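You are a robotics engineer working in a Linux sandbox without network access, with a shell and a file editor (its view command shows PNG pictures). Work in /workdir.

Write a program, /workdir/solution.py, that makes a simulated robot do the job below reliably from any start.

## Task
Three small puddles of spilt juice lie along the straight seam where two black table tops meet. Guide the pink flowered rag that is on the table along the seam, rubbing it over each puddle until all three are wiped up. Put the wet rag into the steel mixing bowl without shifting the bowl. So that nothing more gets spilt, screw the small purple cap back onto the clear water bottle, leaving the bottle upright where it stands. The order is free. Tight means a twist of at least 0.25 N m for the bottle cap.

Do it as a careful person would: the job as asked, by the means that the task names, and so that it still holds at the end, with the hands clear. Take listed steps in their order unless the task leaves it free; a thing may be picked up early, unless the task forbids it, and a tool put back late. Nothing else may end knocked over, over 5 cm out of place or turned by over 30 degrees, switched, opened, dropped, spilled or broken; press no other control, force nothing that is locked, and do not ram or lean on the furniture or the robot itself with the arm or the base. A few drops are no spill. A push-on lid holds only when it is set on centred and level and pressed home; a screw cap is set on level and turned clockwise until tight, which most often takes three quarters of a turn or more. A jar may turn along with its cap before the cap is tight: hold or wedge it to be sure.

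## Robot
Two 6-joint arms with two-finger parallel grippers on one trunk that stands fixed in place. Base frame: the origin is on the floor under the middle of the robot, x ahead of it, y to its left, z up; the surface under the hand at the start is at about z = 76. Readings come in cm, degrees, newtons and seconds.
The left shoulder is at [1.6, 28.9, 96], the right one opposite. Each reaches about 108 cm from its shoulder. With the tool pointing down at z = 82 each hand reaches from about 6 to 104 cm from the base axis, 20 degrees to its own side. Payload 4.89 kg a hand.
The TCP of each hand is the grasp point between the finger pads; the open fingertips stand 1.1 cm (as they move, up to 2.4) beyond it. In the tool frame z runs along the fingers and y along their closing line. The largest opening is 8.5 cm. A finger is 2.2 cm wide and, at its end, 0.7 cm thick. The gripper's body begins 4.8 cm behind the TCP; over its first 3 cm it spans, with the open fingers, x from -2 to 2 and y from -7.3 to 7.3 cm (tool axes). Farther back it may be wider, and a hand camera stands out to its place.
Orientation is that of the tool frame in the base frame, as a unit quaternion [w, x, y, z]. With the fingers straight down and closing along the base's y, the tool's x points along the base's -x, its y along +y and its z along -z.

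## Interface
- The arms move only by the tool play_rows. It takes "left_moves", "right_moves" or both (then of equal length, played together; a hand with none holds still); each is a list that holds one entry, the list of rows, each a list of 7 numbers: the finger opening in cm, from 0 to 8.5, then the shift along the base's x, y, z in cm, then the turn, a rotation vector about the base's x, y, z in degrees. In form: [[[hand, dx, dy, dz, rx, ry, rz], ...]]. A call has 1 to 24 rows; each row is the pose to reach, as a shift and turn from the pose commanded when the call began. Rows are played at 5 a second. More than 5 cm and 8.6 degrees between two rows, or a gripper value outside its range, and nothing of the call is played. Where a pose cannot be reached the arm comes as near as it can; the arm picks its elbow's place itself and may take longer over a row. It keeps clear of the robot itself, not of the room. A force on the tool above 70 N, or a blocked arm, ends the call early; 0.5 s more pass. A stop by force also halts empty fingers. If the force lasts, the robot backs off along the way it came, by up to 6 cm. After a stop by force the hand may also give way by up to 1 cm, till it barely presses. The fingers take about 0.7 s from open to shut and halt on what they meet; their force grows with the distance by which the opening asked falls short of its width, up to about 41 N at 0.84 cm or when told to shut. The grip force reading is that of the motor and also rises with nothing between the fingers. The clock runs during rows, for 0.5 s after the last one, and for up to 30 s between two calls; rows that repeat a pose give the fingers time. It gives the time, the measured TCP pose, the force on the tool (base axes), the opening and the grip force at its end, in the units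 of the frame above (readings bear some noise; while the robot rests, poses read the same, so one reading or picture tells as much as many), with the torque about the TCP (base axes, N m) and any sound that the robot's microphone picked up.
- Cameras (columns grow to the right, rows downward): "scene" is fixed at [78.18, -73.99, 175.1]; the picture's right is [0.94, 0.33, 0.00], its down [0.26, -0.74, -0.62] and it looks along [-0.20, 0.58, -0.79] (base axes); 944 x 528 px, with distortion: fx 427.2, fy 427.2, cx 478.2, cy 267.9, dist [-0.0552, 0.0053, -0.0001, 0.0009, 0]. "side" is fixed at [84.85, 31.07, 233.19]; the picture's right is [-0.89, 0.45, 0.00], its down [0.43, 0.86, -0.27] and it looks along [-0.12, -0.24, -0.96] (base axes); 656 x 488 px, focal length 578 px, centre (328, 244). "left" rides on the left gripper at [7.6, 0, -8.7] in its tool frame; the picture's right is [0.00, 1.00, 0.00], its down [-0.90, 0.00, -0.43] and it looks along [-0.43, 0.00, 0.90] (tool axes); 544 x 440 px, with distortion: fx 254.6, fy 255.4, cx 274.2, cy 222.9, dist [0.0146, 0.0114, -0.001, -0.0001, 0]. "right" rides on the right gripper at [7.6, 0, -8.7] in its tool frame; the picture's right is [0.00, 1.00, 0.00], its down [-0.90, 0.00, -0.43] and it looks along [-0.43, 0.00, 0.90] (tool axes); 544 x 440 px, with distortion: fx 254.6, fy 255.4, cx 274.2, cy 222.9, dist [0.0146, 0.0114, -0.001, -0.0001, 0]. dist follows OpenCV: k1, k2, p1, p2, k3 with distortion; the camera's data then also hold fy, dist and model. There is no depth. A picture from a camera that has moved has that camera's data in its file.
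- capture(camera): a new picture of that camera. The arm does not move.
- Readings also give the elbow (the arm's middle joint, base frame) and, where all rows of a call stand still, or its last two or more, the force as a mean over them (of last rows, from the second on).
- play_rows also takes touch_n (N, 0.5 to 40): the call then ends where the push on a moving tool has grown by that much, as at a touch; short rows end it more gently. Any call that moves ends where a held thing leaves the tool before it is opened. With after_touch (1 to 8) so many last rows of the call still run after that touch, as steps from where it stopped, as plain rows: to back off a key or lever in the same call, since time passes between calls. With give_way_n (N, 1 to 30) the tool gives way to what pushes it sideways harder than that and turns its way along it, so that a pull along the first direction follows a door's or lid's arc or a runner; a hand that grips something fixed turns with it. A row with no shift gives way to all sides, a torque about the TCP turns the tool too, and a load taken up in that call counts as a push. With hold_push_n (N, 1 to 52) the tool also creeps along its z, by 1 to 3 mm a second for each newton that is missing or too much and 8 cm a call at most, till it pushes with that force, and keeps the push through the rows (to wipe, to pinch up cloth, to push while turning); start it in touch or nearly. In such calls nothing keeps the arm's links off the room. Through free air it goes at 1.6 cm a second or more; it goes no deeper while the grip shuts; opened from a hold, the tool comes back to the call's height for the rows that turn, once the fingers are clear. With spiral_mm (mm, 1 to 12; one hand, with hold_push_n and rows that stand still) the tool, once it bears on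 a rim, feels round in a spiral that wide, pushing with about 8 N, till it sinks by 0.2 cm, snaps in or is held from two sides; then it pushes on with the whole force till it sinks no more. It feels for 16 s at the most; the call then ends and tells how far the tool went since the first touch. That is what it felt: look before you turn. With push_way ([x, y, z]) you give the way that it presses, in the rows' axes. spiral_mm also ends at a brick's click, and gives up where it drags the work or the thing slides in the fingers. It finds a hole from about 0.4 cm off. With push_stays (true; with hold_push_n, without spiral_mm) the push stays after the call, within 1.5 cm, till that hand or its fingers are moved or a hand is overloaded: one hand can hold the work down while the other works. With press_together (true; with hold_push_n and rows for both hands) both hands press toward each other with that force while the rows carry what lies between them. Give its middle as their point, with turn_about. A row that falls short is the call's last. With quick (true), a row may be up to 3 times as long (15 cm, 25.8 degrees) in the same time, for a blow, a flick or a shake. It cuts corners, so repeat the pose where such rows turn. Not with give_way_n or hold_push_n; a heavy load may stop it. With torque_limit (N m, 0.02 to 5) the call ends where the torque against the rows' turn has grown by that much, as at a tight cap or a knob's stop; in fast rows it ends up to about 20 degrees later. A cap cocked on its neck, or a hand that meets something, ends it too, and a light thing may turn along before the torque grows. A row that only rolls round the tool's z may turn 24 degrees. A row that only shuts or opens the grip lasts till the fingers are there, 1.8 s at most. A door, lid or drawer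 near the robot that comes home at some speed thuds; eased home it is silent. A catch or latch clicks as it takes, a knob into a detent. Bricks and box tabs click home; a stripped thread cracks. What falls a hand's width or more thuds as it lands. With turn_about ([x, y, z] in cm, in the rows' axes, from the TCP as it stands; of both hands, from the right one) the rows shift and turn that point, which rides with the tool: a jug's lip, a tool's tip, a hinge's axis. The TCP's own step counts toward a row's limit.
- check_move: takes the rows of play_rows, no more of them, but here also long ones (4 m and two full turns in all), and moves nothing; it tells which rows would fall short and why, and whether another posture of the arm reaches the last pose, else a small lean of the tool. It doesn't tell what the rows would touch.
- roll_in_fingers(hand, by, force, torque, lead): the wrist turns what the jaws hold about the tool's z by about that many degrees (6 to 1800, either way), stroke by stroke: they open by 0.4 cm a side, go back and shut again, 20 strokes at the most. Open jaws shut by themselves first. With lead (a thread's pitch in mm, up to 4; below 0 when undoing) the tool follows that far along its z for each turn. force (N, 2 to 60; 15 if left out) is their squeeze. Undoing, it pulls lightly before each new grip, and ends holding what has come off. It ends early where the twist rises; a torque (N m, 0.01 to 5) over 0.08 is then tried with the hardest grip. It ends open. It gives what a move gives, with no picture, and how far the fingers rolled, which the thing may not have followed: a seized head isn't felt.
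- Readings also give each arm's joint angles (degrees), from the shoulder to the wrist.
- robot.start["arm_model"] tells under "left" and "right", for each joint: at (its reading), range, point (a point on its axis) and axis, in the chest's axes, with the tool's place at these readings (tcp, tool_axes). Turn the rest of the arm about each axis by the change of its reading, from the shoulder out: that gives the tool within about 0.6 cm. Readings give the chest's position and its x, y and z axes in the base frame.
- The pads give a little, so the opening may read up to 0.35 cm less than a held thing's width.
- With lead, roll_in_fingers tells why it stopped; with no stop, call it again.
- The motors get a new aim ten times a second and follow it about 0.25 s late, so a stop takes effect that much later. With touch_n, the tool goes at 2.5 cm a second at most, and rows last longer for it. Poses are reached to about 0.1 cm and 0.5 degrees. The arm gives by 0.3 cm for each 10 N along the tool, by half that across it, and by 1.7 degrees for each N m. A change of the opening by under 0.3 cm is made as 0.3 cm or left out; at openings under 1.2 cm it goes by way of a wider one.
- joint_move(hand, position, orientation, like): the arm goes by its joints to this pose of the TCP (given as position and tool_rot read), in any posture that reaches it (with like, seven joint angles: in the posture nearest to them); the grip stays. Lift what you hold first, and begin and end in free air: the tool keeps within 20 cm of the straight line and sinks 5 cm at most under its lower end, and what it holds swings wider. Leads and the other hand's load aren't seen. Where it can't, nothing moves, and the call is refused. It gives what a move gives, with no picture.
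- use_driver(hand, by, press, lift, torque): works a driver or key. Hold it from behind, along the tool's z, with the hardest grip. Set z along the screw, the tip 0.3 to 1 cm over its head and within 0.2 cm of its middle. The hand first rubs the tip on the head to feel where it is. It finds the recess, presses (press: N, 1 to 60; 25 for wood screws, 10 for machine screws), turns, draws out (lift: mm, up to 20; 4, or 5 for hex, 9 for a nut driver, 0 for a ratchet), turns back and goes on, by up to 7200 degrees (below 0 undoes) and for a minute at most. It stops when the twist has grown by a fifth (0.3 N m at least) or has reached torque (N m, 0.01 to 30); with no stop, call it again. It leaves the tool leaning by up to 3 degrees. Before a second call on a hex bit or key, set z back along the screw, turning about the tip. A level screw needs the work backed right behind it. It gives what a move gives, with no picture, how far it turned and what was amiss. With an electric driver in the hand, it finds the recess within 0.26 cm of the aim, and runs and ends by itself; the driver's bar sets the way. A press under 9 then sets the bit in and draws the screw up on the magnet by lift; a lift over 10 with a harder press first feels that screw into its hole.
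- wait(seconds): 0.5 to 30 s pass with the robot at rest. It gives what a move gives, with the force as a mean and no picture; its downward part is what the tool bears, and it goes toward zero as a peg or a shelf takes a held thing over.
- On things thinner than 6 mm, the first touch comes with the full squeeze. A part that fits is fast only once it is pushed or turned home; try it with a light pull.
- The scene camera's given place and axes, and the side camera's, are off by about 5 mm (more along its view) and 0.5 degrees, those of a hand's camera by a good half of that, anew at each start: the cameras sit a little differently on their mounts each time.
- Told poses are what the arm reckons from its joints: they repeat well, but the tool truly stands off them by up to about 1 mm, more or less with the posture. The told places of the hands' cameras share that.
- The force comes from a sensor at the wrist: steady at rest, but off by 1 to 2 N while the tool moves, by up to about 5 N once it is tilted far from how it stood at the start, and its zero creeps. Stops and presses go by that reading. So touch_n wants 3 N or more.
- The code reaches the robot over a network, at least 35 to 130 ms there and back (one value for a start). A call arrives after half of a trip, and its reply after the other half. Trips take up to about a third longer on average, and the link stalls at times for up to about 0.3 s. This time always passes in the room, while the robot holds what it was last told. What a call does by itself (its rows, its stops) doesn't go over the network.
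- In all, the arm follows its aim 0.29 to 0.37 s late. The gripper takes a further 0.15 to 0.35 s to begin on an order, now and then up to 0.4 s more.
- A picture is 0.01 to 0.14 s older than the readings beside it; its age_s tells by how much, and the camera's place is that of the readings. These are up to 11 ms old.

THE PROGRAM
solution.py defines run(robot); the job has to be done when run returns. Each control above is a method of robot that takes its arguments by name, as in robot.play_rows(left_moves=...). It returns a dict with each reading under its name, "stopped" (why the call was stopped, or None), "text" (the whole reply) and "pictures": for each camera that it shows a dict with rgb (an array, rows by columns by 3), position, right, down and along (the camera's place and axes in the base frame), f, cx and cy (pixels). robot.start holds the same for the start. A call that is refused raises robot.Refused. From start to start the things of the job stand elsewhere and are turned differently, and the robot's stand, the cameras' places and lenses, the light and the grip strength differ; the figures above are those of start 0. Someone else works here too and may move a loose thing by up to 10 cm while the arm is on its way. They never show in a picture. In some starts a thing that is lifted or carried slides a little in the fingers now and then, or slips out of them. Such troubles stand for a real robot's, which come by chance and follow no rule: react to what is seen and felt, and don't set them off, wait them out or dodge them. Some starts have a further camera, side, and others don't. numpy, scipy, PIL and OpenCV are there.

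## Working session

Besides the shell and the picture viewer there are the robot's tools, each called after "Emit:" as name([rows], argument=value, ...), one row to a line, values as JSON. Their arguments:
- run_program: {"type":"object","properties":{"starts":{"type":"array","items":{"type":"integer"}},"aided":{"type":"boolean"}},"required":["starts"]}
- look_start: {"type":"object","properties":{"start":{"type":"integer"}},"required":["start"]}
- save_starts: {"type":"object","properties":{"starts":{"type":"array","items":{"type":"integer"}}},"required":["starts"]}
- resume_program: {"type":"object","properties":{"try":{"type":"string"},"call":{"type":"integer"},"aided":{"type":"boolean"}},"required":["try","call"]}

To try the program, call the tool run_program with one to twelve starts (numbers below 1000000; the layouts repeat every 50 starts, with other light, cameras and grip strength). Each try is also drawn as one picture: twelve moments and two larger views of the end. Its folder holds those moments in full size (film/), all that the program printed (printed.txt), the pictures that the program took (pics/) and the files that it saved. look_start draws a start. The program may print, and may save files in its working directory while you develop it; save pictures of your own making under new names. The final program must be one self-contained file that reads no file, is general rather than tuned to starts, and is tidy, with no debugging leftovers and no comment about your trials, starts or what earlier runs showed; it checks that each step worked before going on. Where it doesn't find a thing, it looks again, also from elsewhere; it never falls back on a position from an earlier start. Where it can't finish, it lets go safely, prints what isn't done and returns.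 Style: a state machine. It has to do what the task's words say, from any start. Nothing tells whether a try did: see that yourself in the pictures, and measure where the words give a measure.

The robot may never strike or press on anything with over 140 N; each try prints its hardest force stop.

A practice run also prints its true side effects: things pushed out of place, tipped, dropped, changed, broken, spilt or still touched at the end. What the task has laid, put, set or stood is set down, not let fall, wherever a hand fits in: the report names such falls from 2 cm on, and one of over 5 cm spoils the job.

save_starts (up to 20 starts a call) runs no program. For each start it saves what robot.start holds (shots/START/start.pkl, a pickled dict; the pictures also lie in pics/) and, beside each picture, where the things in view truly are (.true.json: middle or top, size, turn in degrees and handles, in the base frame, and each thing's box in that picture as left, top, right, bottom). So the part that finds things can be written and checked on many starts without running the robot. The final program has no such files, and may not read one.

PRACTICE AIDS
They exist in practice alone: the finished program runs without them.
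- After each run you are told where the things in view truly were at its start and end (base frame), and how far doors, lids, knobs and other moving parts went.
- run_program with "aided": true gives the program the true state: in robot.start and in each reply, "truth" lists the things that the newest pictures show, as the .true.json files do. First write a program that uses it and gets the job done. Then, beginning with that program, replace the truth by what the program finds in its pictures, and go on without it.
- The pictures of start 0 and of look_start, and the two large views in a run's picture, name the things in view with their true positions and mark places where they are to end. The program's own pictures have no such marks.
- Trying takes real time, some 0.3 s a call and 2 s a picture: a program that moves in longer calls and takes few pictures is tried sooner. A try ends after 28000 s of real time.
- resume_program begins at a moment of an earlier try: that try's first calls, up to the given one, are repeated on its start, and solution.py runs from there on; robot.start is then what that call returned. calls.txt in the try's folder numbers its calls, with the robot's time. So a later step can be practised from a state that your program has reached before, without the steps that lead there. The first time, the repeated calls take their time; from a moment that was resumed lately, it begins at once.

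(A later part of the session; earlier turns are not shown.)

Emit:
run_program(starts=[0,3,6,8,11,12,15,18,26,31,38,49], aided=true)

```text
start 0: the program ran to its end; ended at 191 s after 120 calls; force stops 0; side effects: none; picture: runs/015_start0/film.png
truly, at the start (base frame, cm): spare flowered rag middle [91.3, -47.1, 76.7], its own corners [[92.7, -32.9, 76.1], [85.5, -47.9, 76.2], [89.2, -60.9, 76.2], [94.5, -45.6, 78.5]], 41% lying open; steel mixing bowl middle [60.2, -11.1, 82.2], turned -50.0 degrees; water bottle middle [87.2, 36.1, 87.8], turned 38.0 degrees; bucket lid middle [55.6, 45.3, 103.8], turned 90.0 degrees
truly, at the end (base frame, cm): spare flowered rag middle [91.3, -47.1, 76.7], its own corners [[92.7, -32.9, 76.1], [85.5, -47.9, 76.2], [89.2, -60.9, 76.2], [94.5, -45.6, 78.5]], 41% lying open; steel mixing bowl middle [60.2, -11.1, 82.2], turned -50.0 degrees; water bottle middle [87.3, 36.2, 87.8], turned 30.0 degrees; bottle cap middle [87.3, 36.2, 99.2], turned -136.0 degrees; carton lid middle [86.9, 54.6, 103.3], turned to -0.0 degrees (shut 0.0, open 115.0); birthday candle pack middle [76.7, 15.9, 76.9], turned 90.0 degrees; decorating set carton middle [86.9, 54.8, 98.5], turned 90.0 degrees; torn wrapper middle [82.1, 6.3, 76.0], its own corners [[84.1, 2.7, 76.0], [82.9, 10.4, 76.0], [80.1, 10.0, 76.1], [81.3, 2.3, 76.0]], 100% lying open; berry filling pail lid middle [75.3, 55.2, 93.6], turned 82.0 degrees; glaze pail middle [94.2, 54.5, 84.6], turned 32.0 degrees; tape dispenser middle [101.9, 0.0, 81.1], turned 124.0 degrees; bucket lid middle [55.6, 45.3, 103.8], turned 90.0 degrees; berry filling pail middle [75.3, 55.2, 84.6], turned 82.0 degrees; front old tape scrap middle [107.1, -0.9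, 78.8], turned -146.0 degrees; red bucket middle [55.6, 45.3, 88.8], turned 90.0 degrees
truly, parts that move: carton lid turns from 0 (shut) to 115 (open) degrees: -0 at the start, -0 to -0 on the way, -0 at the end
Not done: the puddles are not wiped up; the rag is not in the bowl.

start 3: the program ran to its end; ended at 172 s after 113 calls; force stops 0; side effects: none; picture: runs/015_start3/film.png
truly, at the start (base frame, cm): spare flowered rag middle [86.3, -47.1, 76.7], its own corners [[87.7, -32.9, 76.1], [80.5, -47.9, 76.2], [84.2, -60.9, 76.2], [89.5, -45.6, 78.5]], 41% lying open; steel mixing bowl middle [54.4, -11.8, 82.2], turned 122.0 degrees; water bottle middle [82.2, 36.1, 87.8], turned 38.0 degrees; bucket lid middle [50.6, 45.3, 103.8], turned 90.0 degrees; bottle cap middle [52.0, 17.0, 76.7], turned 90.0 degrees; red bucket middle [50.6, 45.3, 88.8], turned 90.0 degrees; birthday candle pack middle [71.7, 15.8, 76.9], turned 90.0 degrees
truly, at the end (base frame, cm): spare flowered rag middle [86.3, -47.1, 76.7], its own corners [[87.7, -32.9, 76.1], [80.5, -47.9, 76.2], [84.2, -60.9, 76.2], [89.5, -45.6, 78.5]], 41% lying open; steel mixing bowl middle [54.4, -11.8, 82.2], turned 122.0 degrees; water bottle middle [82.3, 36.0, 87.8], turned 27.0 degrees; bottle cap middle [82.3, 36.0, 99.2], turned -96.0 degrees; carton lid middle [81.9, 54.6, 103.3], turned to -0.0 degrees (shut 0.0, open 115.0); birthday candle pack middle [71.7, 15.8, 76.9], turned 90.0 degrees; decorating set carton middle [81.9, 54.8, 98.5], turned 90.0 degrees; glaze pail lid middle [89.2, 54.5, 93.6], turned 32.0 degrees; torn wrapper middle [77.1, 6.3, 76.0], its own corners [[79.1, 2.7, 76.0], [77.9, 10.4, 76.0], [75.1, 10.0, 76.1], [76.3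, 2.3, 76.0]], 100% lying open; berry filling pail lid middle [70.3, 55.2, 93.6], turned 82.0 degrees; glaze pail middle [89.2, 54.5, 84.6], turned 32.0 degrees; tape dispenser middle [96.9, -0.1, 81.1], turned 124.0 degrees; bucket lid middle [50.6, 45.3, 103.8], turned 90.0 degrees; glaze pail handle middle [90.6, 60.0, 88.2], turned to -0.0 degrees (shut 0.0, open 236.0); berry filling pail middle [70.3, 55.2, 84.6], turned 82.0 degrees; front old tape scrap middle [102.1, -1.0, 78.8], turned -146.0 degrees
truly, parts that move: carton lid turns from 0 (shut) to 115 (open) degrees: -0 at the start, -0 to -0 on the way, -0 at the end; glaze pail handle turns from 0 (shut) to 236 (open) degrees: -0 at the start, -0 to -0 on the way, -0 at the end
Not done: the puddles are not wiped up; the rag is not in the bowl.

start 6: the program ran to its end; ended at 223 s after 147 calls; force stops 0; side effects: none; picture: runs/015_start6/film.png
truly, at the start (base frame, cm): spare flowered rag middle [96.3, -42.1, 76.7], its own corners [[97.7, -27.9, 76.1], [90.5, -42.9, 76.2], [94.2, -55.9, 76.2], [99.5, -40.6, 78.5]], 41% lying open; steel mixing bowl middle [66.6, 0.6, 82.2], turned -171.0 degrees; water bottle middle [92.2, 41.1, 87.8], turned 38.0 degrees; bucket lid middle [60.6, 50.3, 103.8], turned 90.0 degrees; bottle cap middle [62.0, 22.0, 76.7], turned 90.0 degrees
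truly, at the end (base frame, cm): spare flowered rag middle [96.3, -42.1, 76.7], its own corners [[97.7, -27.9, 76.1], [90.5, -42.9, 76.2], [94.2, -55.9, 76.2], [99.5, -40.6, 78.5]], 41% lying open; steel mixing bowl middle [66.6, 0.6, 82.2], turned -171.0 degrees; water bottle middle [92.1, 41.1, 87.8], turned 28.0 degrees; bottle cap middle [92.1, 41.1, 99.2], turned -81.0 degrees; carton lid middle [91.9, 59.6, 103.3], turned to -0.0 degrees (shut 0.0, open 115.0); birthday candle pack middle [81.7, 20.8, 76.9], turned 90.0 degrees; decorating set carton middle [91.9, 59.8, 98.5], turned 90.0 degrees; glaze pail lid middle [99.2, 59.5, 93.6], turned 32.0 degrees; torn wrapper middle [87.1, 11.3, 76.0], its own corners [[89.1, 7.7, 76.0], [87.9, 15.4, 76.0], [85.1, 15.0, 76.1], [86.3, 7.3, 76.0]], 100% lying open; berry filling pail lid middle [80.3, 60.2, 93.6], turned 82.0 degrees; glaze pail middle [99.2, 59.5, 84.6], turned 32.0 degrees; tape dispenser middle [106.9, 4.9, 81.1], turned 124.0 degrees; bucket lid middle [60.6, 50.3, 103.8], turned 90.0 degrees; berry filling pail middle [80.3, 60.2, 84.6], turned 82.0 degrees; front old tape scrap middle [112.1, 4.0, 78.8], turned -146.0 degrees; red bucket middle [60.6, 50.3, 88.8], turned 90.0 degrees
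truly, parts that move: carton lid turns from 0 (shut) to 115 (open) degrees: -0 at the start, -0 to -0 on the way, -0 at the end
Not done: the puddles are not wiped up; the rag is not in the bowl.

start 8: the program ran to its end; ended at 252 s after 187 calls; force stops 0; side effects: none; picture: runs/015_start8/film.png
truly, at the start (base frame, cm): spare flowered rag middle [96.3, -37.1, 76.7], its own corners [[97.7, -22.9, 76.1], [90.5, -37.9, 76.2], [94.2, -50.9, 76.2], [99.5, -35.6, 78.5]], 41% lying open; steel mixing bowl middle [64.7, 0.1, 82.2], turned 142.0 degrees; water bottle middle [92.2, 46.1, 87.8], turned 38.0 degrees; bucket lid middle [60.6, 55.3, 103.8], turned 90.0 degrees; bottle cap middle [62.0, 27.0, 76.7], turned 90.0 degrees; red bucket middle [60.6, 55.3, 88.8], turned 90.0 degrees
truly, at the end (base frame, cm): spare flowered rag middle [96.3, -37.1, 76.7], its own corners [[97.7, -22.9, 76.1], [90.5, -37.9, 76.2], [94.2, -50.9, 76.2], [99.5, -35.6, 78.5]], 41% lying open; steel mixing bowl middle [64.7, 0.1, 82.2], turned 142.0 degrees; water bottle middle [92.0, 45.9, 87.8], turned 28.0 degrees; bottle cap middle [92.0, 45.9, 99.2], turned -138.0 degrees; carton lid middle [91.9, 64.6, 103.3], turned to -0.0 degrees (shut 0.0, open 115.0); birthday candle pack middle [81.7, 25.8, 76.9], turned 90.0 degrees; decorating set carton middle [91.9, 64.8, 98.5], turned 90.0 degrees; torn wrapper middle [87.1, 16.3, 76.0], its own corners [[89.1, 12.7, 76.0], [87.9, 20.4, 76.0], [85.1, 20.0, 76.1], [86.3, 12.3, 76.0]], 100% lying open; berry filling pail lid middle [80.3, 65.2, 93.6], turned 82.0 degrees; rear old tape scrap middle [99.5, 9.4, 79.0], turned 34.0 degrees; glaze pail middle [99.2, 64.5, 84.6], turned 32.0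 degrees; tape dispenser middle [106.9, 9.9, 81.1], turned 124.0 degrees; bucket lid middle [60.6, 55.3, 103.8], turned 90.0 degrees; berry filling pail middle [80.3, 65.2, 84.6], turned 82.0 degrees; red bucket middle [60.6, 55.3, 88.8], turned 90.0 degrees
truly, parts that move: carton lid turns from 0 (shut) to 115 (open) degrees: -0 at the start, -0 to -0 on the way, -0 at the end
Not done: the puddles are not wiped up; the rag is not in the bowl.

start 11: the program ran to its end; ended at 194 s after 128 calls; force stops 0; side effects: none; picture: runs/015_start11/film.png
truly, at the start (base frame, cm): spare flowered rag middle [91.3, -47.1, 76.7], its own corners [[92.7, -32.9, 76.1], [85.5, -47.9, 76.2], [89.2, -60.9, 76.2], [94.5, -45.6, 78.5]], 41% lying open; steel mixing bowl middle [50.3, -14.3, 82.2], turned 163.0 degrees; water bottle middle [87.2, 36.1, 87.8], turned 38.0 degrees; bucket lid middle [55.6, 45.3, 103.8], turned 90.0 degrees; bottle cap middle [57.0, 17.0, 76.7], turned 90.0 degrees
truly, at the end (base frame, cm): spare flowered rag middle [91.3, -47.1, 76.7], its own corners [[92.7, -32.9, 76.1], [85.5, -47.9, 76.2], [89.2, -60.9, 76.2], [94.5, -45.6, 78.5]], 41% lying open; steel mixing bowl middle [50.3, -14.3, 82.2], turned 163.0 degrees; water bottle middle [87.1, 36.1, 87.8], turned 21.0 degrees; bottle cap middle [87.1, 36.1, 99.2], turned -54.0 degrees; carton lid middle [86.9, 54.6, 103.3], turned to -0.0 degrees (shut 0.0, open 115.0); birthday candle pack middle [76.7, 15.8, 76.9], turned 90.0 degrees; decorating set carton middle [86.9, 54.8, 98.5], turned 90.0 degrees; torn wrapper middle [82.1, 6.3, 76.0], its own corners [[84.1, 2.7, 76.0], [82.9, 10.4, 76.0], [80.1, 10.0, 76.1], [81.3, 2.3, 76.0]], 100%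 lying open; berry filling pail lid middle [75.3, 55.2, 93.6], turned 82.0 degrees; rear old tape scrap middle [94.5, -0.6, 79.0], turned 34.0 degrees; glaze pail middle [94.2, 54.5, 84.6], turned 32.0 degrees; bucket lid middle [55.6, 45.3, 103.8], turned 90.0 degrees; tape dispenser middle [101.9, -0.1, 81.1], turned 124.0 degrees; berry filling pail middle [75.3, 55.2, 84.6], turned 82.0 degrees; red bucket middle [55.6, 45.3, 88.8], turned 90.0 degrees
truly, parts that move: carton lid turns from 0 (shut) to 115 (open) degrees: -0 at the start, -0 to -0 on the way, -0 at the end
Not done: the puddles are not wiped up; the rag is not in the bowl.

start 12: the program ran to its end; ended at 175 s after 111 calls; force stops 0; side effects: none; picture: runs/015_start12/film.png
truly, at the start (base frame, cm): spare flowered rag middle [96.3, -42.1, 76.7], its own corners [[97.7, -27.9, 76.1], [90.5, -42.9, 76.2], [94.2, -55.9, 76.2], [99.5, -40.6, 78.5]], 41% lying open; steel mixing bowl middle [58.9, -2.3, 82.2], turned -170.0 degrees; water bottle middle [92.2, 41.1, 87.8], turned 38.0 degrees; bucket lid middle [60.6, 50.3, 103.8], turned 90.0 degrees; bottle cap middle [62.0, 22.0, 76.7], turned 90.0 degrees; red bucket middle [60.6, 50.3, 88.8], turned 90.0 degrees
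truly, at the end (base frame, cm): spare flowered rag middle [96.3, -42.1, 76.7], its own corners [[97.7, -27.9, 76.1], [90.5, -42.9, 76.2], [94.2, -55.9, 76.2], [99.5, -40.6, 78.5]], 41% lying open; steel mixing bowl middle [58.9, -2.3, 82.2], turned -170.0 degrees; water bottle middle [92.3, 41.2, 87.8], turned 29.0 degrees; bottle cap middle [92.3, 41.2, 99.2], turned -60.0 degrees; carton lid middle [91.9, 59.6, 103.3], turned to -0.0 degrees (shut 0.0, open 115.0); birthday candle pack middle [81.7, 20.8, 76.9], turned 90.0 degrees; decorating set carton middle [91.9, 59.8, 98.5], turned 90.0 degrees; torn wrapper middle [87.1, 11.3, 76.0], its own corners [[89.1, 7.7, 76.0], [87.9, 15.4, 76.0], [85.1, 15.0, 76.1], [86.3, 7.3, 76.0]], 100% lying open; berry filling pail lid middle [80.3, 60.2, 93.6], turned 82.0 degrees; glaze pail middle [99.2, 59.5, 84.6], turned 32.0 degrees; tape dispenser middle [106.9, 4.9, 81.1], turned 124.0 degrees; bucket lid middle [60.6, 50.3, 103.8], turned 90.0 degrees; berry filling pail middle [80.3, 60.2, 84.6], turned 82.0 degrees; red bucket middle [60.6, 50.3, 88.8], turned 90.0 degrees
truly, parts that move: carton lid turns from 0 (shut) to 115 (open) degrees: -0 at the start, -0 to -0 on the way, -0 at the end
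Not done: the puddles are not wiped up; the rag is not in the bowl.

start 15: the program ran to its end; ended at 304 s after 208 calls; force stops 0; side effects: none; picture: runs/015_start15/film.png
truly, at the start (base frame, cm): spare flowered rag middle [96.3, -42.1, 76.7], its own corners [[97.7, -27.9, 76.1], [90.5, -42.9, 76.2], [94.2, -55.9, 76.2], [99.5, -40.6, 78.5]], 41% lying open; steel mixing bowl middle [63.3, 1.3, 82.2], turned -176.0 degrees; water bottle middle [92.2, 41.1, 87.8], turned 38.0 degrees; bucket lid middle [60.6, 50.3, 103.8], turned 90.0 degrees; bottle cap middle [62.0, 22.0, 76.7], turned 90.0 degrees; red bucket middle [60.6, 50.3, 88.8], turned 90.0 degrees
truly, at the end (base frame, cm): spare flowered rag middle [96.3, -42.1, 76.7], its own corners [[97.7, -27.9, 76.1], [90.5, -42.9, 76.2], [94.2, -55.9, 76.2], [99.5, -40.6, 78.5]], 41% lying open; steel mixing bowl middle [63.3, 1.3, 82.2], turned -176.0 degrees; water bottle middle [92.0, 41.0, 87.8], turned 18.0 degrees; bottle cap middle [92.0, 41.0, 99.2], turned -102.0 degrees; carton lid middle [91.9, 59.6, 103.3], turned to -0.0 degrees (shut 0.0, open 115.0); birthday candle pack middle [81.7, 20.9, 76.9], turned 90.0 degrees; decorating set carton middle [91.9, 59.8, 98.5], turned 90.0 degrees; glaze pail lid middle [99.2, 59.5, 93.6], turned 32.0 degrees; torn wrapper middle [87.1, 11.4, 76.0], its own corners [[89.1, 7.7, 76.0], [87.9, 15.4, 76.0], [85.1, 15.0, 76.1], [86.3, 7.3, 76.0]], 100% lying open; berry filling pail lid middle [80.3, 60.2, 93.6], turned 82.0 degrees; glaze pail middle [99.2, 59.5, 84.6], turned 32.0 degrees; tape dispenser middle [106.9, 5.0, 81.1], turned 124.0 degrees; bucket lid middle [60.6, 50.3, 103.8], turned 90.0 degrees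; berry filling pail middle [80.3, 60.2, 84.6], turned 82.0 degrees; front old tape scrap middle [112.1, 4.1, 78.8], turned -146.0 degrees; red bucket middle [60.6, 50.3, 88.8], turned 90.0 degrees
truly, parts that move: carton lid turns from 0 (shut) to 115 (open) degrees: -0 at the start, -0 to -0 on the way, -0 at the end
Not done: the puddles are not wiped up; the rag is not in the bowl.

start 18: the program ran to its end; ended at 231 s after 147 calls; force stops 0; side effects: none; picture: runs/015_start18/film.png
truly, at the start (base frame, cm): spare flowered rag middle [91.3, -37.1, 76.7], its own corners [[92.7, -22.9, 76.1], [85.5, -37.9, 76.2], [89.2, -50.9, 76.2], [94.5, -35.6, 78.5]], 41% lying open; steel mixing bowl middle [51.9, 3.0, 82.2], turned -97.0 degrees; water bottle middle [87.2, 46.1, 87.8], turned 38.0 degrees; bucket lid middle [55.6, 55.3, 103.8], turned 90.0 degrees; bottle cap middle [57.0, 27.0, 76.7], turned 90.0 degrees; red bucket middle [55.6, 55.3, 88.8], turned 90.0 degrees
truly, at the end (base frame, cm): spare flowered rag middle [91.3, -37.1, 76.7], its own corners [[92.7, -22.9, 76.1], [85.5, -37.9, 76.2], [89.2, -50.9, 76.2], [94.5, -35.6, 78.5]], 41% lying open; steel mixing bowl middle [51.9, 3.0, 82.2], turned -97.0 degrees; water bottle middle [87.5, 46.3, 87.8], turned -7.0 degrees; bottle cap middle [87.5, 46.3, 99.2], turned 173.0 degrees; carton lid middle [86.9, 64.6, 103.3], turned to -0.0 degrees (shut 0.0, open 115.0); birthday candle pack middle [76.7, 25.8, 76.9], turned 90.0 degrees; decorating set carton middle [86.9, 64.8, 98.5], turned 90.0 degrees; glaze pail lid middle [94.2, 64.5, 93.6], turned 32.0 degrees; torn wrapper middle [82.1, 16.3, 76.0], its own corners [[84.1, 12.7, 76.0], [82.9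, 20.4, 76.0], [80.1, 20.0, 76.1], [81.3, 12.3, 76.0]], 100% lying open; berry filling pail lid middle [75.3, 65.2, 93.6], turned 82.0 degrees; glaze pail middle [94.2, 64.5, 84.6], turned 32.0 degrees; bucket lid middle [55.6, 55.3, 103.8], turned 90.0 degrees; tape dispenser middle [101.9, 9.9, 81.1], turned 124.0 degrees; berry filling pail middle [75.3, 65.2, 84.6], turned 82.0 degrees; glaze pail handle middle [95.6, 70.0, 88.2], turned to -0.0 degrees (shut 0.0, open 236.0); front old tape scrap middle [107.1, 9.0, 78.8], turned -146.0 degrees
truly, parts that move: carton lid turns from 0 (shut) to 115 (open) degrees: -0 at the start, -0 to -0 on the way, -0 at the end; glaze pail handle turns from 0 (shut) to 236 (open) degrees: -0 at the start, -0 to -0 on the way, -0 at the end
Not done: the puddles are not wiped up; the rag is not in the bowl.

start 26: the program ran to its end; ended at 279 s after 202 calls; force stops 0; side effects: none; picture: runs/015_start26/film.png
truly, at the start (base frame, cm): spare flowered rag middle [91.3, -47.1, 76.7], its own corners [[92.7, -32.9, 76.1], [85.5, -47.9, 76.2], [89.2, -60.9, 76.2], [94.5, -45.6, 78.5]], 41% lying open; steel mixing bowl middle [60.4, -5.7, 82.2], turned 16.0 degrees; water bottle middle [87.2, 36.1, 87.8], turned 38.0 degrees; bucket lid middle [55.6, 45.3, 103.8], turned 90.0 degrees; bottle cap middle [57.0, 17.0, 76.7], turned 90.0 degrees; red bucket middle [55.6, 45.3, 88.8], turned 90.0 degrees; birthday candle pack middle [76.7, 15.9, 76.9], turned 90.0 degrees
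truly, at the end (base frame, cm): spare flowered rag middle [91.3, -47.1, 76.7], its own corners [[92.7, -32.9, 76.1], [85.5, -47.9, 76.2], [89.2, -60.9, 76.2], [94.5, -45.6, 78.5]], 41% lying open; steel mixing bowl middle [60.4, -5.7, 82.2], turned 16.0 degrees; water bottle middle [87.1, 36.1, 87.8], turned 32.0 degrees; bottle cap middle [87.1, 36.1, 99.2], turned -108.0 degrees; carton lid middle [86.9, 54.6, 103.3], turned to -0.0 degrees (shut 0.0, open 115.0); birthday candle pack middle [76.7, 15.9, 76.9], turned 90.0 degrees; decorating set carton middle [86.9, 54.8, 98.5], turned 90.0 degrees; torn wrapper middle [82.1, 6.3, 76.0], its own corners [[84.1, 2.7, 76.0], [82.9, 10.4, 76.0], [80.1, 10.0, 76.1], [81.3, 2.3, 76.0]], 100% lying open; berry filling pail lid middle [75.3, 55.2, 93.6], turned 82.0 degrees; glaze pail middle [94.2, 54.5, 84.6], turned 32.0 degrees; bucket lid middle [55.6, 45.3, 103.8], turned 90.0 degrees; tape dispenser middle [101.9, 0.0, 81.1], turned 124.0 degrees; berry filling pail middle [75.3, 55.2, 84.6], turned 82.0 degrees; red bucket middle [55.6, 45.3, 88.8], turned 90.0 degrees
truly, parts that move: carton lid turns from 0 (shut) to 115 (open) degrees: -0 at the start, -0 to -0 on the way, -0 at the end
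Not done: the puddles are not wiped up; the rag is not in the bowl.

start 31: the program ran to its end; ended at 309 s after 198 calls; force stops 0; side effects: none; picture: runs/015_start31/film.png
truly, at the start (base frame, cm): spare flowered rag middle [96.3, -47.1, 76.7], its own corners [[97.7, -32.9, 76.1], [90.5, -47.9, 76.2], [94.2, -60.9, 76.2], [99.5, -45.6, 78.5]], 41% lying open; steel mixing bowl middle [62.1, -14.4, 82.2], turned -13.0 degrees; water bottle middle [92.2, 36.1, 87.8], turned 38.0 degrees; bucket lid middle [60.6, 45.3, 103.8], turned 90.0 degrees; bottle cap middle [62.0, 17.0, 76.7], turned 90.0 degrees; red bucket middle [60.6, 45.3, 88.8], turned 90.0 degrees
truly, at the end (base frame, cm): spare flowered rag middle [96.3, -47.1, 76.7], its own corners [[97.7, -32.9, 76.1], [90.5, -47.9, 76.2], [94.2, -60.9, 76.2], [99.5, -45.6, 78.5]], 41% lying open; steel mixing bowl middle [62.1, -14.4, 82.2], turned -13.0 degrees; water bottle middle [90.7, 39.3, 87.8], turned -26.0 degrees; bucket lid middle [60.6, 45.3, 103.8], turned 90.0 degrees; red bucket middle [60.6, 45.3, 88.8], turned 90.0 degrees
truly, parts that move: carton lid turns from 0 (shut) to 115 (open) degrees: -0 at the start, -0 to -0 on the way, -0 at the end
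Something slipped out of the fingers at AIM_CAP; looking for it.
Giving up at SHIFT_CAP: the cap lies where no hand can get at it.
Not done: the cap is not screwed tight onto the bottle; the puddles are not wiped up; the rag is not in the bowl.

start 38: the program ran to its end; ended at 204 s after 140 calls; force stops 0; side effects: none; picture: runs/015_start38/film.png
truly, at the start (base frame, cm): spare flowered rag middle [91.3, -37.1, 76.7], its own corners [[92.7, -22.9, 76.1], [85.5, -37.9, 76.2], [89.2, -50.9, 76.2], [94.5, -35.6, 78.5]], 41% lying open; steel mixing bowl middle [51.5, 1.1, 82.2], turned 20.0 degrees; water bottle middle [87.2, 46.1, 87.8], turned 38.0 degrees; bucket lid middle [55.6, 55.3, 103.8], turned 90.0 degrees
truly, at the end (base frame, cm): spare flowered rag middle [91.3, -37.1, 76.7], its own corners [[92.7, -22.9, 76.1], [85.5, -37.9, 76.2], [89.2, -50.9, 76.2], [94.5, -35.6, 78.5]], 41% lying open; steel mixing bowl middle [54.6, -3.2, 82.2], turned 20.0 degrees; water bottle middle [87.5, 46.0, 87.8], turned 7.0 degrees; bottle cap middle [87.5, 46.0, 99.2], turned 179.0 degrees; carton lid middle [86.9, 64.6, 103.3], turned to -0.0 degrees (shut 0.0, open 115.0); birthday candle pack middle [76.7, 25.8, 76.9], turned 90.0 degrees; decorating set carton middle [86.9, 64.8, 98.5], turned 90.0 degrees; torn wrapper middle [82.1, 16.3, 76.0], its own corners [[84.1, 12.7, 76.0], [82.9, 20.4, 76.0], [80.1, 20.0, 76.1], [81.3, 12.3, 76.0]], 100% lying open; berry filling pail lid middle [75.3, 65.2, 93.6], turned 82.0 degrees; glaze pail middle [94.2, 64.5, 84.6], turned 32.0 degrees; bucket lid middle [55.6, 55.3, 103.8], turned 90.0 degrees; tape dispenser middle [101.9, 9.9, 81.1], turned 124.0 degrees; berry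 filling pail middle [75.3, 65.2, 84.6], turned 82.0 degrees; red bucket middle [55.6, 55.3, 88.8], turned 90.0 degrees; front old tape scrap middle [107.1, 9.0, 78.8], turned -146.0 degrees
truly, parts that move: carton lid turns from 0 (shut) to 115 (open) degrees: -0 at the start, -0 to -0 on the way, -0 at the end
Not done: the puddles are not wiped up; the rag is not in the bowl.

start 49: the program ran to its end; ended at 154 s after 118 calls; force stops 0; side effects: none; picture: runs/015_start49/film.png
truly, at the start (base frame, cm): spare flowered rag middle [91.3, -37.1, 76.7], its own corners [[92.7, -22.9, 76.1], [85.5, -37.9, 76.2], [89.2, -50.9, 76.2], [94.5, -35.6, 78.5]], 41% lying open; steel mixing bowl middle [50.2, 5.8, 82.2], turned -77.0 degrees; water bottle middle [87.2, 46.1, 87.8], turned 38.0 degrees; bottle cap middle [57.0, 27.0, 76.7], turned 90.0 degrees; bucket lid middle [55.6, 55.3, 103.8], turned 90.0 degrees; birthday candle pack middle [76.7, 25.8, 76.9], turned 90.0 degrees
truly, at the end (base frame, cm): spare flowered rag middle [91.3, -37.1, 76.7], its own corners [[92.7, -22.9, 76.1], [85.5, -37.9, 76.2], [89.2, -50.9, 76.2], [94.5, -35.6, 78.5]], 41% lying open; steel mixing bowl middle [50.2, 5.8, 82.2], turned -77.0 degrees; water bottle middle [87.4, 46.3, 87.8], turned 29.0 degrees; bucket lid middle [55.6, 55.3, 103.8], turned 90.0 degrees; red bucket middle [55.6, 55.3, 88.8], turned 90.0 degrees
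truly, parts that move: carton lid turns from 0 (shut) to 115 (open) degrees: -0 at the start, -0 to -0 on the way, -0 at the end
Giving up at SHIFT_CAP: the cap lies where no hand can get at it.
Not done: the cap is not screwed tight onto the bottle; the puddles are not wiped up; the rag is not in the bowl.
```

```bash
cd /workdir; ls; ls runs | tail -30; wc -l dev/src/*.py; cat dev/build.sh
```

```text
dev
pics
runs
shots
solution.py
start0
004_start1
005_start1
006_start1
007_start1
008_start1
009_start1
010_start1
011_start1
012_start2
012_start8
013_start8
014_start0
014_start16
014_start3
014_start6
015_start0
015_start11
015_start12
015_start15
015_start18
015_start26
015_start3
015_start31
015_start38
015_start49
015_start6
015_start8
   60 dev/src/a_head.py
  233 dev/src/b_vision.py
  112 dev/src/c_fit.py
  197 dev/src/d_arm.py
  548 dev/src/e_job.py
   34 dev/src/z_debug.py
 1184 total
#!/bin/bash
# usage: build.sh clean | build.sh debug [extra.py]
cd /workdir/dev
if [ "$1" = clean ]; then cat src/[a-e]_*.py | grep -v '^ *DEBUG(' > ../solution.py
else cat src/[a-e]_*.py src/z_debug.py > ../solution.py
 [ -n "$2" ] && cat "$2" >> ../solution.py
 cat >> ../solution.py <<'F'
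def run(robot):
    j = Job(_Spy(robot))
    if 'PREPARE' in globals(): PREPARE(j)
    j.run()
F
fi
python3 -c "import ast;ast.parse(open('../solution.py').read())" && wc -l ../solution.py
```

```bash
cd /workdir; cat dev/src/a_head.py dev/src/b_vision.py
```

```text
"""Wipe up three puddles with the rag, put the rag into the bowl and screw the cap onto the bottle.

Lengths are in cm, angles in degrees, forces in N and twists in N m, all in the robot's base frame.
"""
import collections
import enum
import itertools

import cv2
import numpy as np
from scipy.optimize import least_squares
from scipy.spatial.transform import Rotation

TABLE = 76.0
WORK_AREA = (25.0, 115.0, -85.0, 75.0)

# Sizes of the things; heights are measured from the table.
CAP_RADIUS, CAP_HEIGHT = 1.52, 1.4
BOWL_RADIUS, BOWL_HEIGHT = 12.75, 12.4
BUCKET_RADIUS, BUCKET_HEIGHT = 14.3, 27.0
BOTTLE_RADIUS, BOTTLE_HEIGHT = 3.1, 23.5
BAND_FOOT, LABEL_FOOT, LABEL_TOP = 7.8, 9.5, 14.7


def unit(vector):
    return np.asarray(vector, float) / np.linalg.norm(vector)


def at(xy, z):
    return np.array([xy[0], xy[1], z], float)


def heading(degrees):
    """Level unit vectors with the given bearings."""
    angle = np.radians(degrees)
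    return np.stack([np.cos(angle), np.sin(angle), np.zeros_like(angle)], -1)


def around(xy, half):
    return xy[0] - half, xy[0] + half, xy[1] - half, xy[1] + half


def grid(area, cell, z):
    xs, ys = np.meshgrid(np.arange(area[0], area[1], cell), np.arange(area[2], area[3], cell))
    return np.dstack([xs, ys, np.full_like(xs, z)])


def disc(radius):
    size = 2 * int(round(radius)) + 1
    return cv2.getStructuringElement(cv2.MORPH_ELLIPSE, (size, size))


class Stuck(Exception):
    """A part of the job can't be finished."""


class Slipped(Exception):
    """The fingers have lost what they held."""


# ---------------------------------------------------------------- seeing

class View:
    """A picture with its camera. Its tones (purple, warm, light) are relative to the table top's."""

    def __init__(self, picture):
        self.origin = np.array(picture["position"], float)
        self.axes = np.array([picture[key] for key in ("right", "down", "along")], float)
        self.focal = np.array([picture["f"], picture.get("fy", picture["f"])], float)
        self.centre = np.array([picture["cx"], picture["cy"]], float)
        self.lens = np.zeros(5) if picture.get("dist") is None else np.array(picture["dist"], float)
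        self.rgb = cv2.GaussianBlur(picture["rgb"].astype(np.float32), (0, 0), 0.6)
        red, green, blue = cv2.split(np.log(self.rgb + 8))
        self.tones = np.dstack([(red + blue) / 2 - green, red - blue, (red + green + blue) / 3])
        top = self.sample(grid((40, 100, -70, 50), 1.0, TABLE)).reshape(-1, 3)
        top = top[(abs(top[:, 0]) < 0.1) & (abs(top[:, 1]) < 0.3) & (abs(top[:, 2] - 4.4) < 0.55)]
        self.tones -= np.median(top, 0) if len(top) > 100 else np.float32([0, 0, 4.4])

    def project(self, points):
        local = (np.asarray(points, float) - self.origin) @ self.axes.T
        depth = np.maximum(local[..., 2], 1e-6)
        x, y = local[..., 0] / depth, local[..., 1] / depth
        r2 = np.minimum(x * x + y * y, 3.0)
        k1, k2, p1, p2, k3 = self.lens
        gain = 1 + r2 * (k1 + r2 * (k2 + r2 * k3))
        bent = np.stack([x * gain + 2 * p1 * x * y + p2 * (r2 + 2 * x * x),
                         y * gain + 2 * p2 * x * y + p1 * (r2 + 2 * y * y)], -1)
        return np.where((r2 < 3.0)[..., None], bent * self.focal + self.centre, -1000.0)

    def pixels(self, places, image=None):
        """The tones (or another image's values) at a 2-D array of pixel places; NaN off the picture."""
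        image = self.tones if image is None else image
        return cv2.remap(image, places.astype(np.float32), None, cv2.INTER_LINEAR,
                         borderMode=cv2.BORDER_CONSTANT, borderValue=(np.nan,) * 4)

    def sample(self, points):
        return self.pixels(self.project(points))

    def sharpness(self, xy):
        """Pixels per cm at a place on the table."""
        return self.focal[0] / np.linalg.norm(at(xy, TABLE) - self.origin)


def is_juice(tones):
    purple, warm, light = np.moveaxis(tones, -1, 0)
    return (warm > 0.4) & (purple > -0.2) & (purple < 0.04) & (light > 0.05)


def is_purple(tones):
    purple, warm, _ = np.moveaxis(tones, -1, 0)
    return (purple > 0.17) & (warm > -0.5) & (warm < 0.25)


def is_pink(tones):
    purple, warm, light = np.moveaxis(tones, -1, 0)
    return (purple > 0.07) & (purple < 0.55) & (warm > -0.05) & (warm < 0.85) & (light > 0.15)


def is_red(tones):
    return (tones[..., 0] > 0.55) & (tones[..., 1] > 1.0)


def patches(mask, points):
    """Yield each connected patch of a mask over a grid as (its cells, middle, area, length / width)."""
    cell = points[0, 1, 0] - points[0, 0, 0]
    count, labels, stats, _ = cv2.connectedComponentsWithStats(mask.astype(np.uint8))
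    for label in range(1, count):
        area = stats[label, cv2.CC_STAT_AREA] * cell ** 2
        if area > 2.0:
            cells = labels == label
            xy = points[cells][:, :2]
            narrow, long = np.linalg.eigvalsh(np.cov(xy.T)) + cell ** 2 / 12
            yield cells, xy.mean(0), area, np.sqrt(long / narrow)


def agree(sightings, within):
    """Merge (place, weight) sightings that lie close together; the best supported come first."""
    groups = []
    for place, weight in sorted(sightings, key=lambda sighting: -sighting[1]):
        near = [group for group in groups if np.linalg.norm(group[0][0] - place) < within]
        if near:
            near[0].append((place, weight))
        else:
            groups.append([(place, weight)])
    merged = [(np.average([p for p, _ in group], 0, [w ** 2 for _, w in group]), sum(w for _, w in group))
              for group in groups]
    return sorted(merged, key=lambda sighting: -sighting[1])


def find_puddles(views):
    """The middles of three juice-coloured patches in a row, the nearest first, or None."""
    points = grid(WORK_AREA, 0.33, TABLE)
    sightings = []
    for view in views:
        tones = view.sample(points)
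        juice = is_juice(tones)
        glint = (tones[..., 2] > 0.6) & (abs(tones[..., 0]) < 0.08)
        wet = cv2.morphologyEx((juice | glint).astype(np.uint8), cv2.MORPH_OPEN, disc(2))
        for cells, middle, area, stretch in patches(wet, points):
            if 5 < area < 45 and stretch < 2 and juice[cells].mean() > 0.15:
                sightings.append((middle, juice[cells].mean() * min(view.sharpness(middle), 6)))
    best, most = None, 0
    for trio in itertools.combinations(agree(sightings, 3.0)[:8], 3):
        row = np.array([place for place, _ in trio])
        _, spread, ways = np.linalg.svd(row - row.mean(0))
        row = row[np.argsort(row @ ways[0] * np.sign(ways[0, 0]))]
        gaps = np.linalg.norm(np.diff(row, axis=0), axis=1)
        support = sum(weight for _, weight in trio)
        if spread[1] < 1.5 and 4 < gaps.min() and gaps.max() < 22 and support > most:
            best, most = row, support
    return best


def rag_patches(view):
    """Yield the pink patches that may be the rag as (middle, area, points, their distance from the hem)."""
    points = grid(WORK_AREA, 0.5, TABLE + 1.5)
    tones = view.sample(points)
    cloth = cv2.morphologyEx(is_pink(tones).astype(np.uint8), cv2.MORPH_CLOSE, disc(3))
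    cloth = cv2.morphologyEx(cloth, cv2.MORPH_OPEN, disc(3))
    for cells, middle, area, stretch in patches(cloth, points):
        purple, warm, _ = tones[cells].T
        violet, salmon = np.mean((purple > 0.22) & (warm < 0.35)), np.mean((purple < 0.22) & (warm > 0.25))
        if 35 < area < 700 and stretch < 3.5 and violet > 0.1 and salmon > 0.05:
            outline = cv2.findContours(cells.astype(np.uint8), cv2.RETR_EXTERNAL, cv2.CHAIN_APPROX_SIMPLE)[0]
            solid = cv2.fillPoly(np.zeros(cells.shape, np.uint8), outline, 1)
            inset = cv2.distanceTransform(solid, cv2.DIST_L2, 5) * 0.5
            yield middle, area, points[solid > 0], inset[solid > 0]


def find_rag(views):
    """The middle of the rag, or None."""
    found = agree([(middle, np.sqrt(area)) for view in views for middle, area, _, _ in rag_patches(view)], 9.0)
    return found[0][0] if found else None


def best_cell(scores, points):
    row, column = np.unravel_index(np.argmax(scores), scores.shape)
    return points[row, column, :2], scores[row, column]


def ring_kernel(inner, outer, cell):
    reach = np.arange(-int(outer / cell) - 1, int(outer / cell) + 2) * cell
    radius = np.hypot(*np.meshgrid(reach, reach))
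    kernel = ((radius >= inner) & (radius <= outer)).astype(np.float32)
    return kernel / kernel.sum()


def find_bowl(views):
    """The middle of the bowl, from its rim, a thin bright circle, or None."""
    cell = 0.4
    points = grid(WORK_AREA, cell, TABLE + BOWL_HEIGHT)
    shares = []
    for view in views:
        tones = view.sample(points)
        steel = (abs(tones[..., 0]) < 0.15) & (abs(tones[..., 1]) < 0.45)
        ridge = cv2.morphologyEx(np.nan_to_num(tones[..., 2], nan=5.0), cv2.MORPH_TOPHAT, disc(3))
        line = cv2.dilate((np.clip(ridge / 0.25, 0, 1) * steel).astype(np.float32), disc(1))
        on, inside, outside = (cv2.filter2D(line, -1, ring_kernel(radius - 0.3, radius + 0.3, cell),
                                            borderType=cv2.BORDER_CONSTANT)
                               for radius in BOWL_RADIUS + np.array([0, -2.0, 2.0]))
        shares.append(on - (inside + outside) / 2)
    place, _ = best_cell(sum(cv2.GaussianBlur(share, (0, 0), 2) for share in shares), points)
    near = np.linalg.norm(points[..., :2] - place, axis=-1) < 2.5
    sightings = [best_cell(share * near, points) for share in shares]
    sightings = [(xy, share * view.sharpness(xy)) for (xy, share), view in zip(sightings, views) if share > 0.3]
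    return agree(sightings, 5.0)[0][0] if sightings else None


def find_bucket(views):
    """The middle of the big red bucket, from the edge of its lid, or None."""
    points = grid(WORK_AREA, 0.5, TABLE + BUCKET_HEIGHT - 0.7)
    score = 0
    for view in views:
        tones = view.sample(points)
        red = is_red(tones).astype(np.float32)
        other = np.isfinite(tones[..., 0]).astype(np.float32) - red
        lid, edge, beyond = (cv2.filter2D(image, -1, ring_kernel(inner, outer, 0.5), borderType=cv2.BORDER_CONSTANT)
                             for image, inner, outer in ((red - 3 * other, 0, BUCKET_RADIUS),
                                                         (red, BUCKET_RADIUS - 2, BUCKET_RADIUS),
                                                         (red, BUCKET_RADIUS, BUCKET_RADIUS + 2)))
        score = score + np.maximum(edge - beyond + 0.3 * lid, 0)
    place, best = best_cell(score, points)
    return place if best > 0.5 else None


def cap_sightings(view):
    """Yield each small, round, lone purple patch on the table as (place, weight)."""
    points = grid(WORK_AREA, 0.25, TABLE + 0.6 * CAP_HEIGHT)
    tones = view.sample(points)
    coloured = tones[..., 0] > 0.12
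    for cells, middle, area, stretch in patches(is_purple(tones), points):
        if 3.5 < area < 17 and stretch < 2:
            beside = abs(np.linalg.norm(points[..., :2] - middle, axis=-1) - 3.7) < 0.7
            if coloured[beside].mean() < 0.2 and np.median(tones[cells, 2]) > -0.7:
                yield middle, min(view.sharpness(middle), 8) / stretch


def find_cap(views):
    """The place of the cap on the table, or None."""
    found = agree([sighting for view in views for sighting in cap_sightings(view)], 3.0)
    return found[0][0] if found else None


def label_scores(view, points):
    """How much a bottle standing at each point would match: a purple band below a cream label."""
    towards = np.degrees(np.arctan2(view.origin[1] - points[..., 1], view.origin[0] - points[..., 0]))

    def share(test, heights, sides=(-40, 0, 40), radius=BOTTLE_RADIUS):
        return np.mean([test(view.sample(points + radius * heading(towards + side) + [0, 0, height]))
                        for height, side in itertools.product(heights, sides)], 0)

    def cream(tones):
        purple, warm, light = np.moveaxis(tones, -1, 0)
        return (abs(purple) < 0.12) & (warm > 0.1) & (warm < 0.65) & (light > 0.1)

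    band = share(lambda t: np.clip(np.nan_to_num(t[..., 0]) / 0.2, 0, 1) * (t[..., 1] < 0.45), [BAND_FOOT + 0.7])
    label = share(cream, np.linspace(LABEL_FOOT + 1, LABEL_TOP - 0.8, 4))
    clear = share(lambda t: (abs(t[..., 0]) < 0.12) & (t[..., 1] < 0.25), [BAND_FOOT - 2.5, BAND_FOOT - 5])
    flowered = share(is_pink, [BAND_FOOT, LABEL_FOOT + 2, LABEL_TOP], (-90, 90), BOTTLE_RADIUS + 2)
    return band * label * clear * (flowered < 0.3)


def find_bottle(views):
    """The place where the bottle stands, or None."""
    points = grid(WORK_AREA, 0.5, TABLE)
    scores = [label_scores(view, points).astype(np.float32) for view in views]
    place, _ = best_cell(sum(cv2.GaussianBlur(cv2.dilate(score, disc(2)), (0, 0), 1.5) for score in scores), points)
    near = np.linalg.norm(points[..., :2] - place, axis=-1) < 3.0
    sightings = [best_cell(cv2.GaussianBlur(score, (0, 0), 0.7) * near, points) for score in scores]
    sightings = [(xy, score * view.sharpness(xy)) for (xy, score), view in zip(sightings, views) if score > 0.2]
    return agree(sightings, 6.0)[0][0] if sightings else None
```

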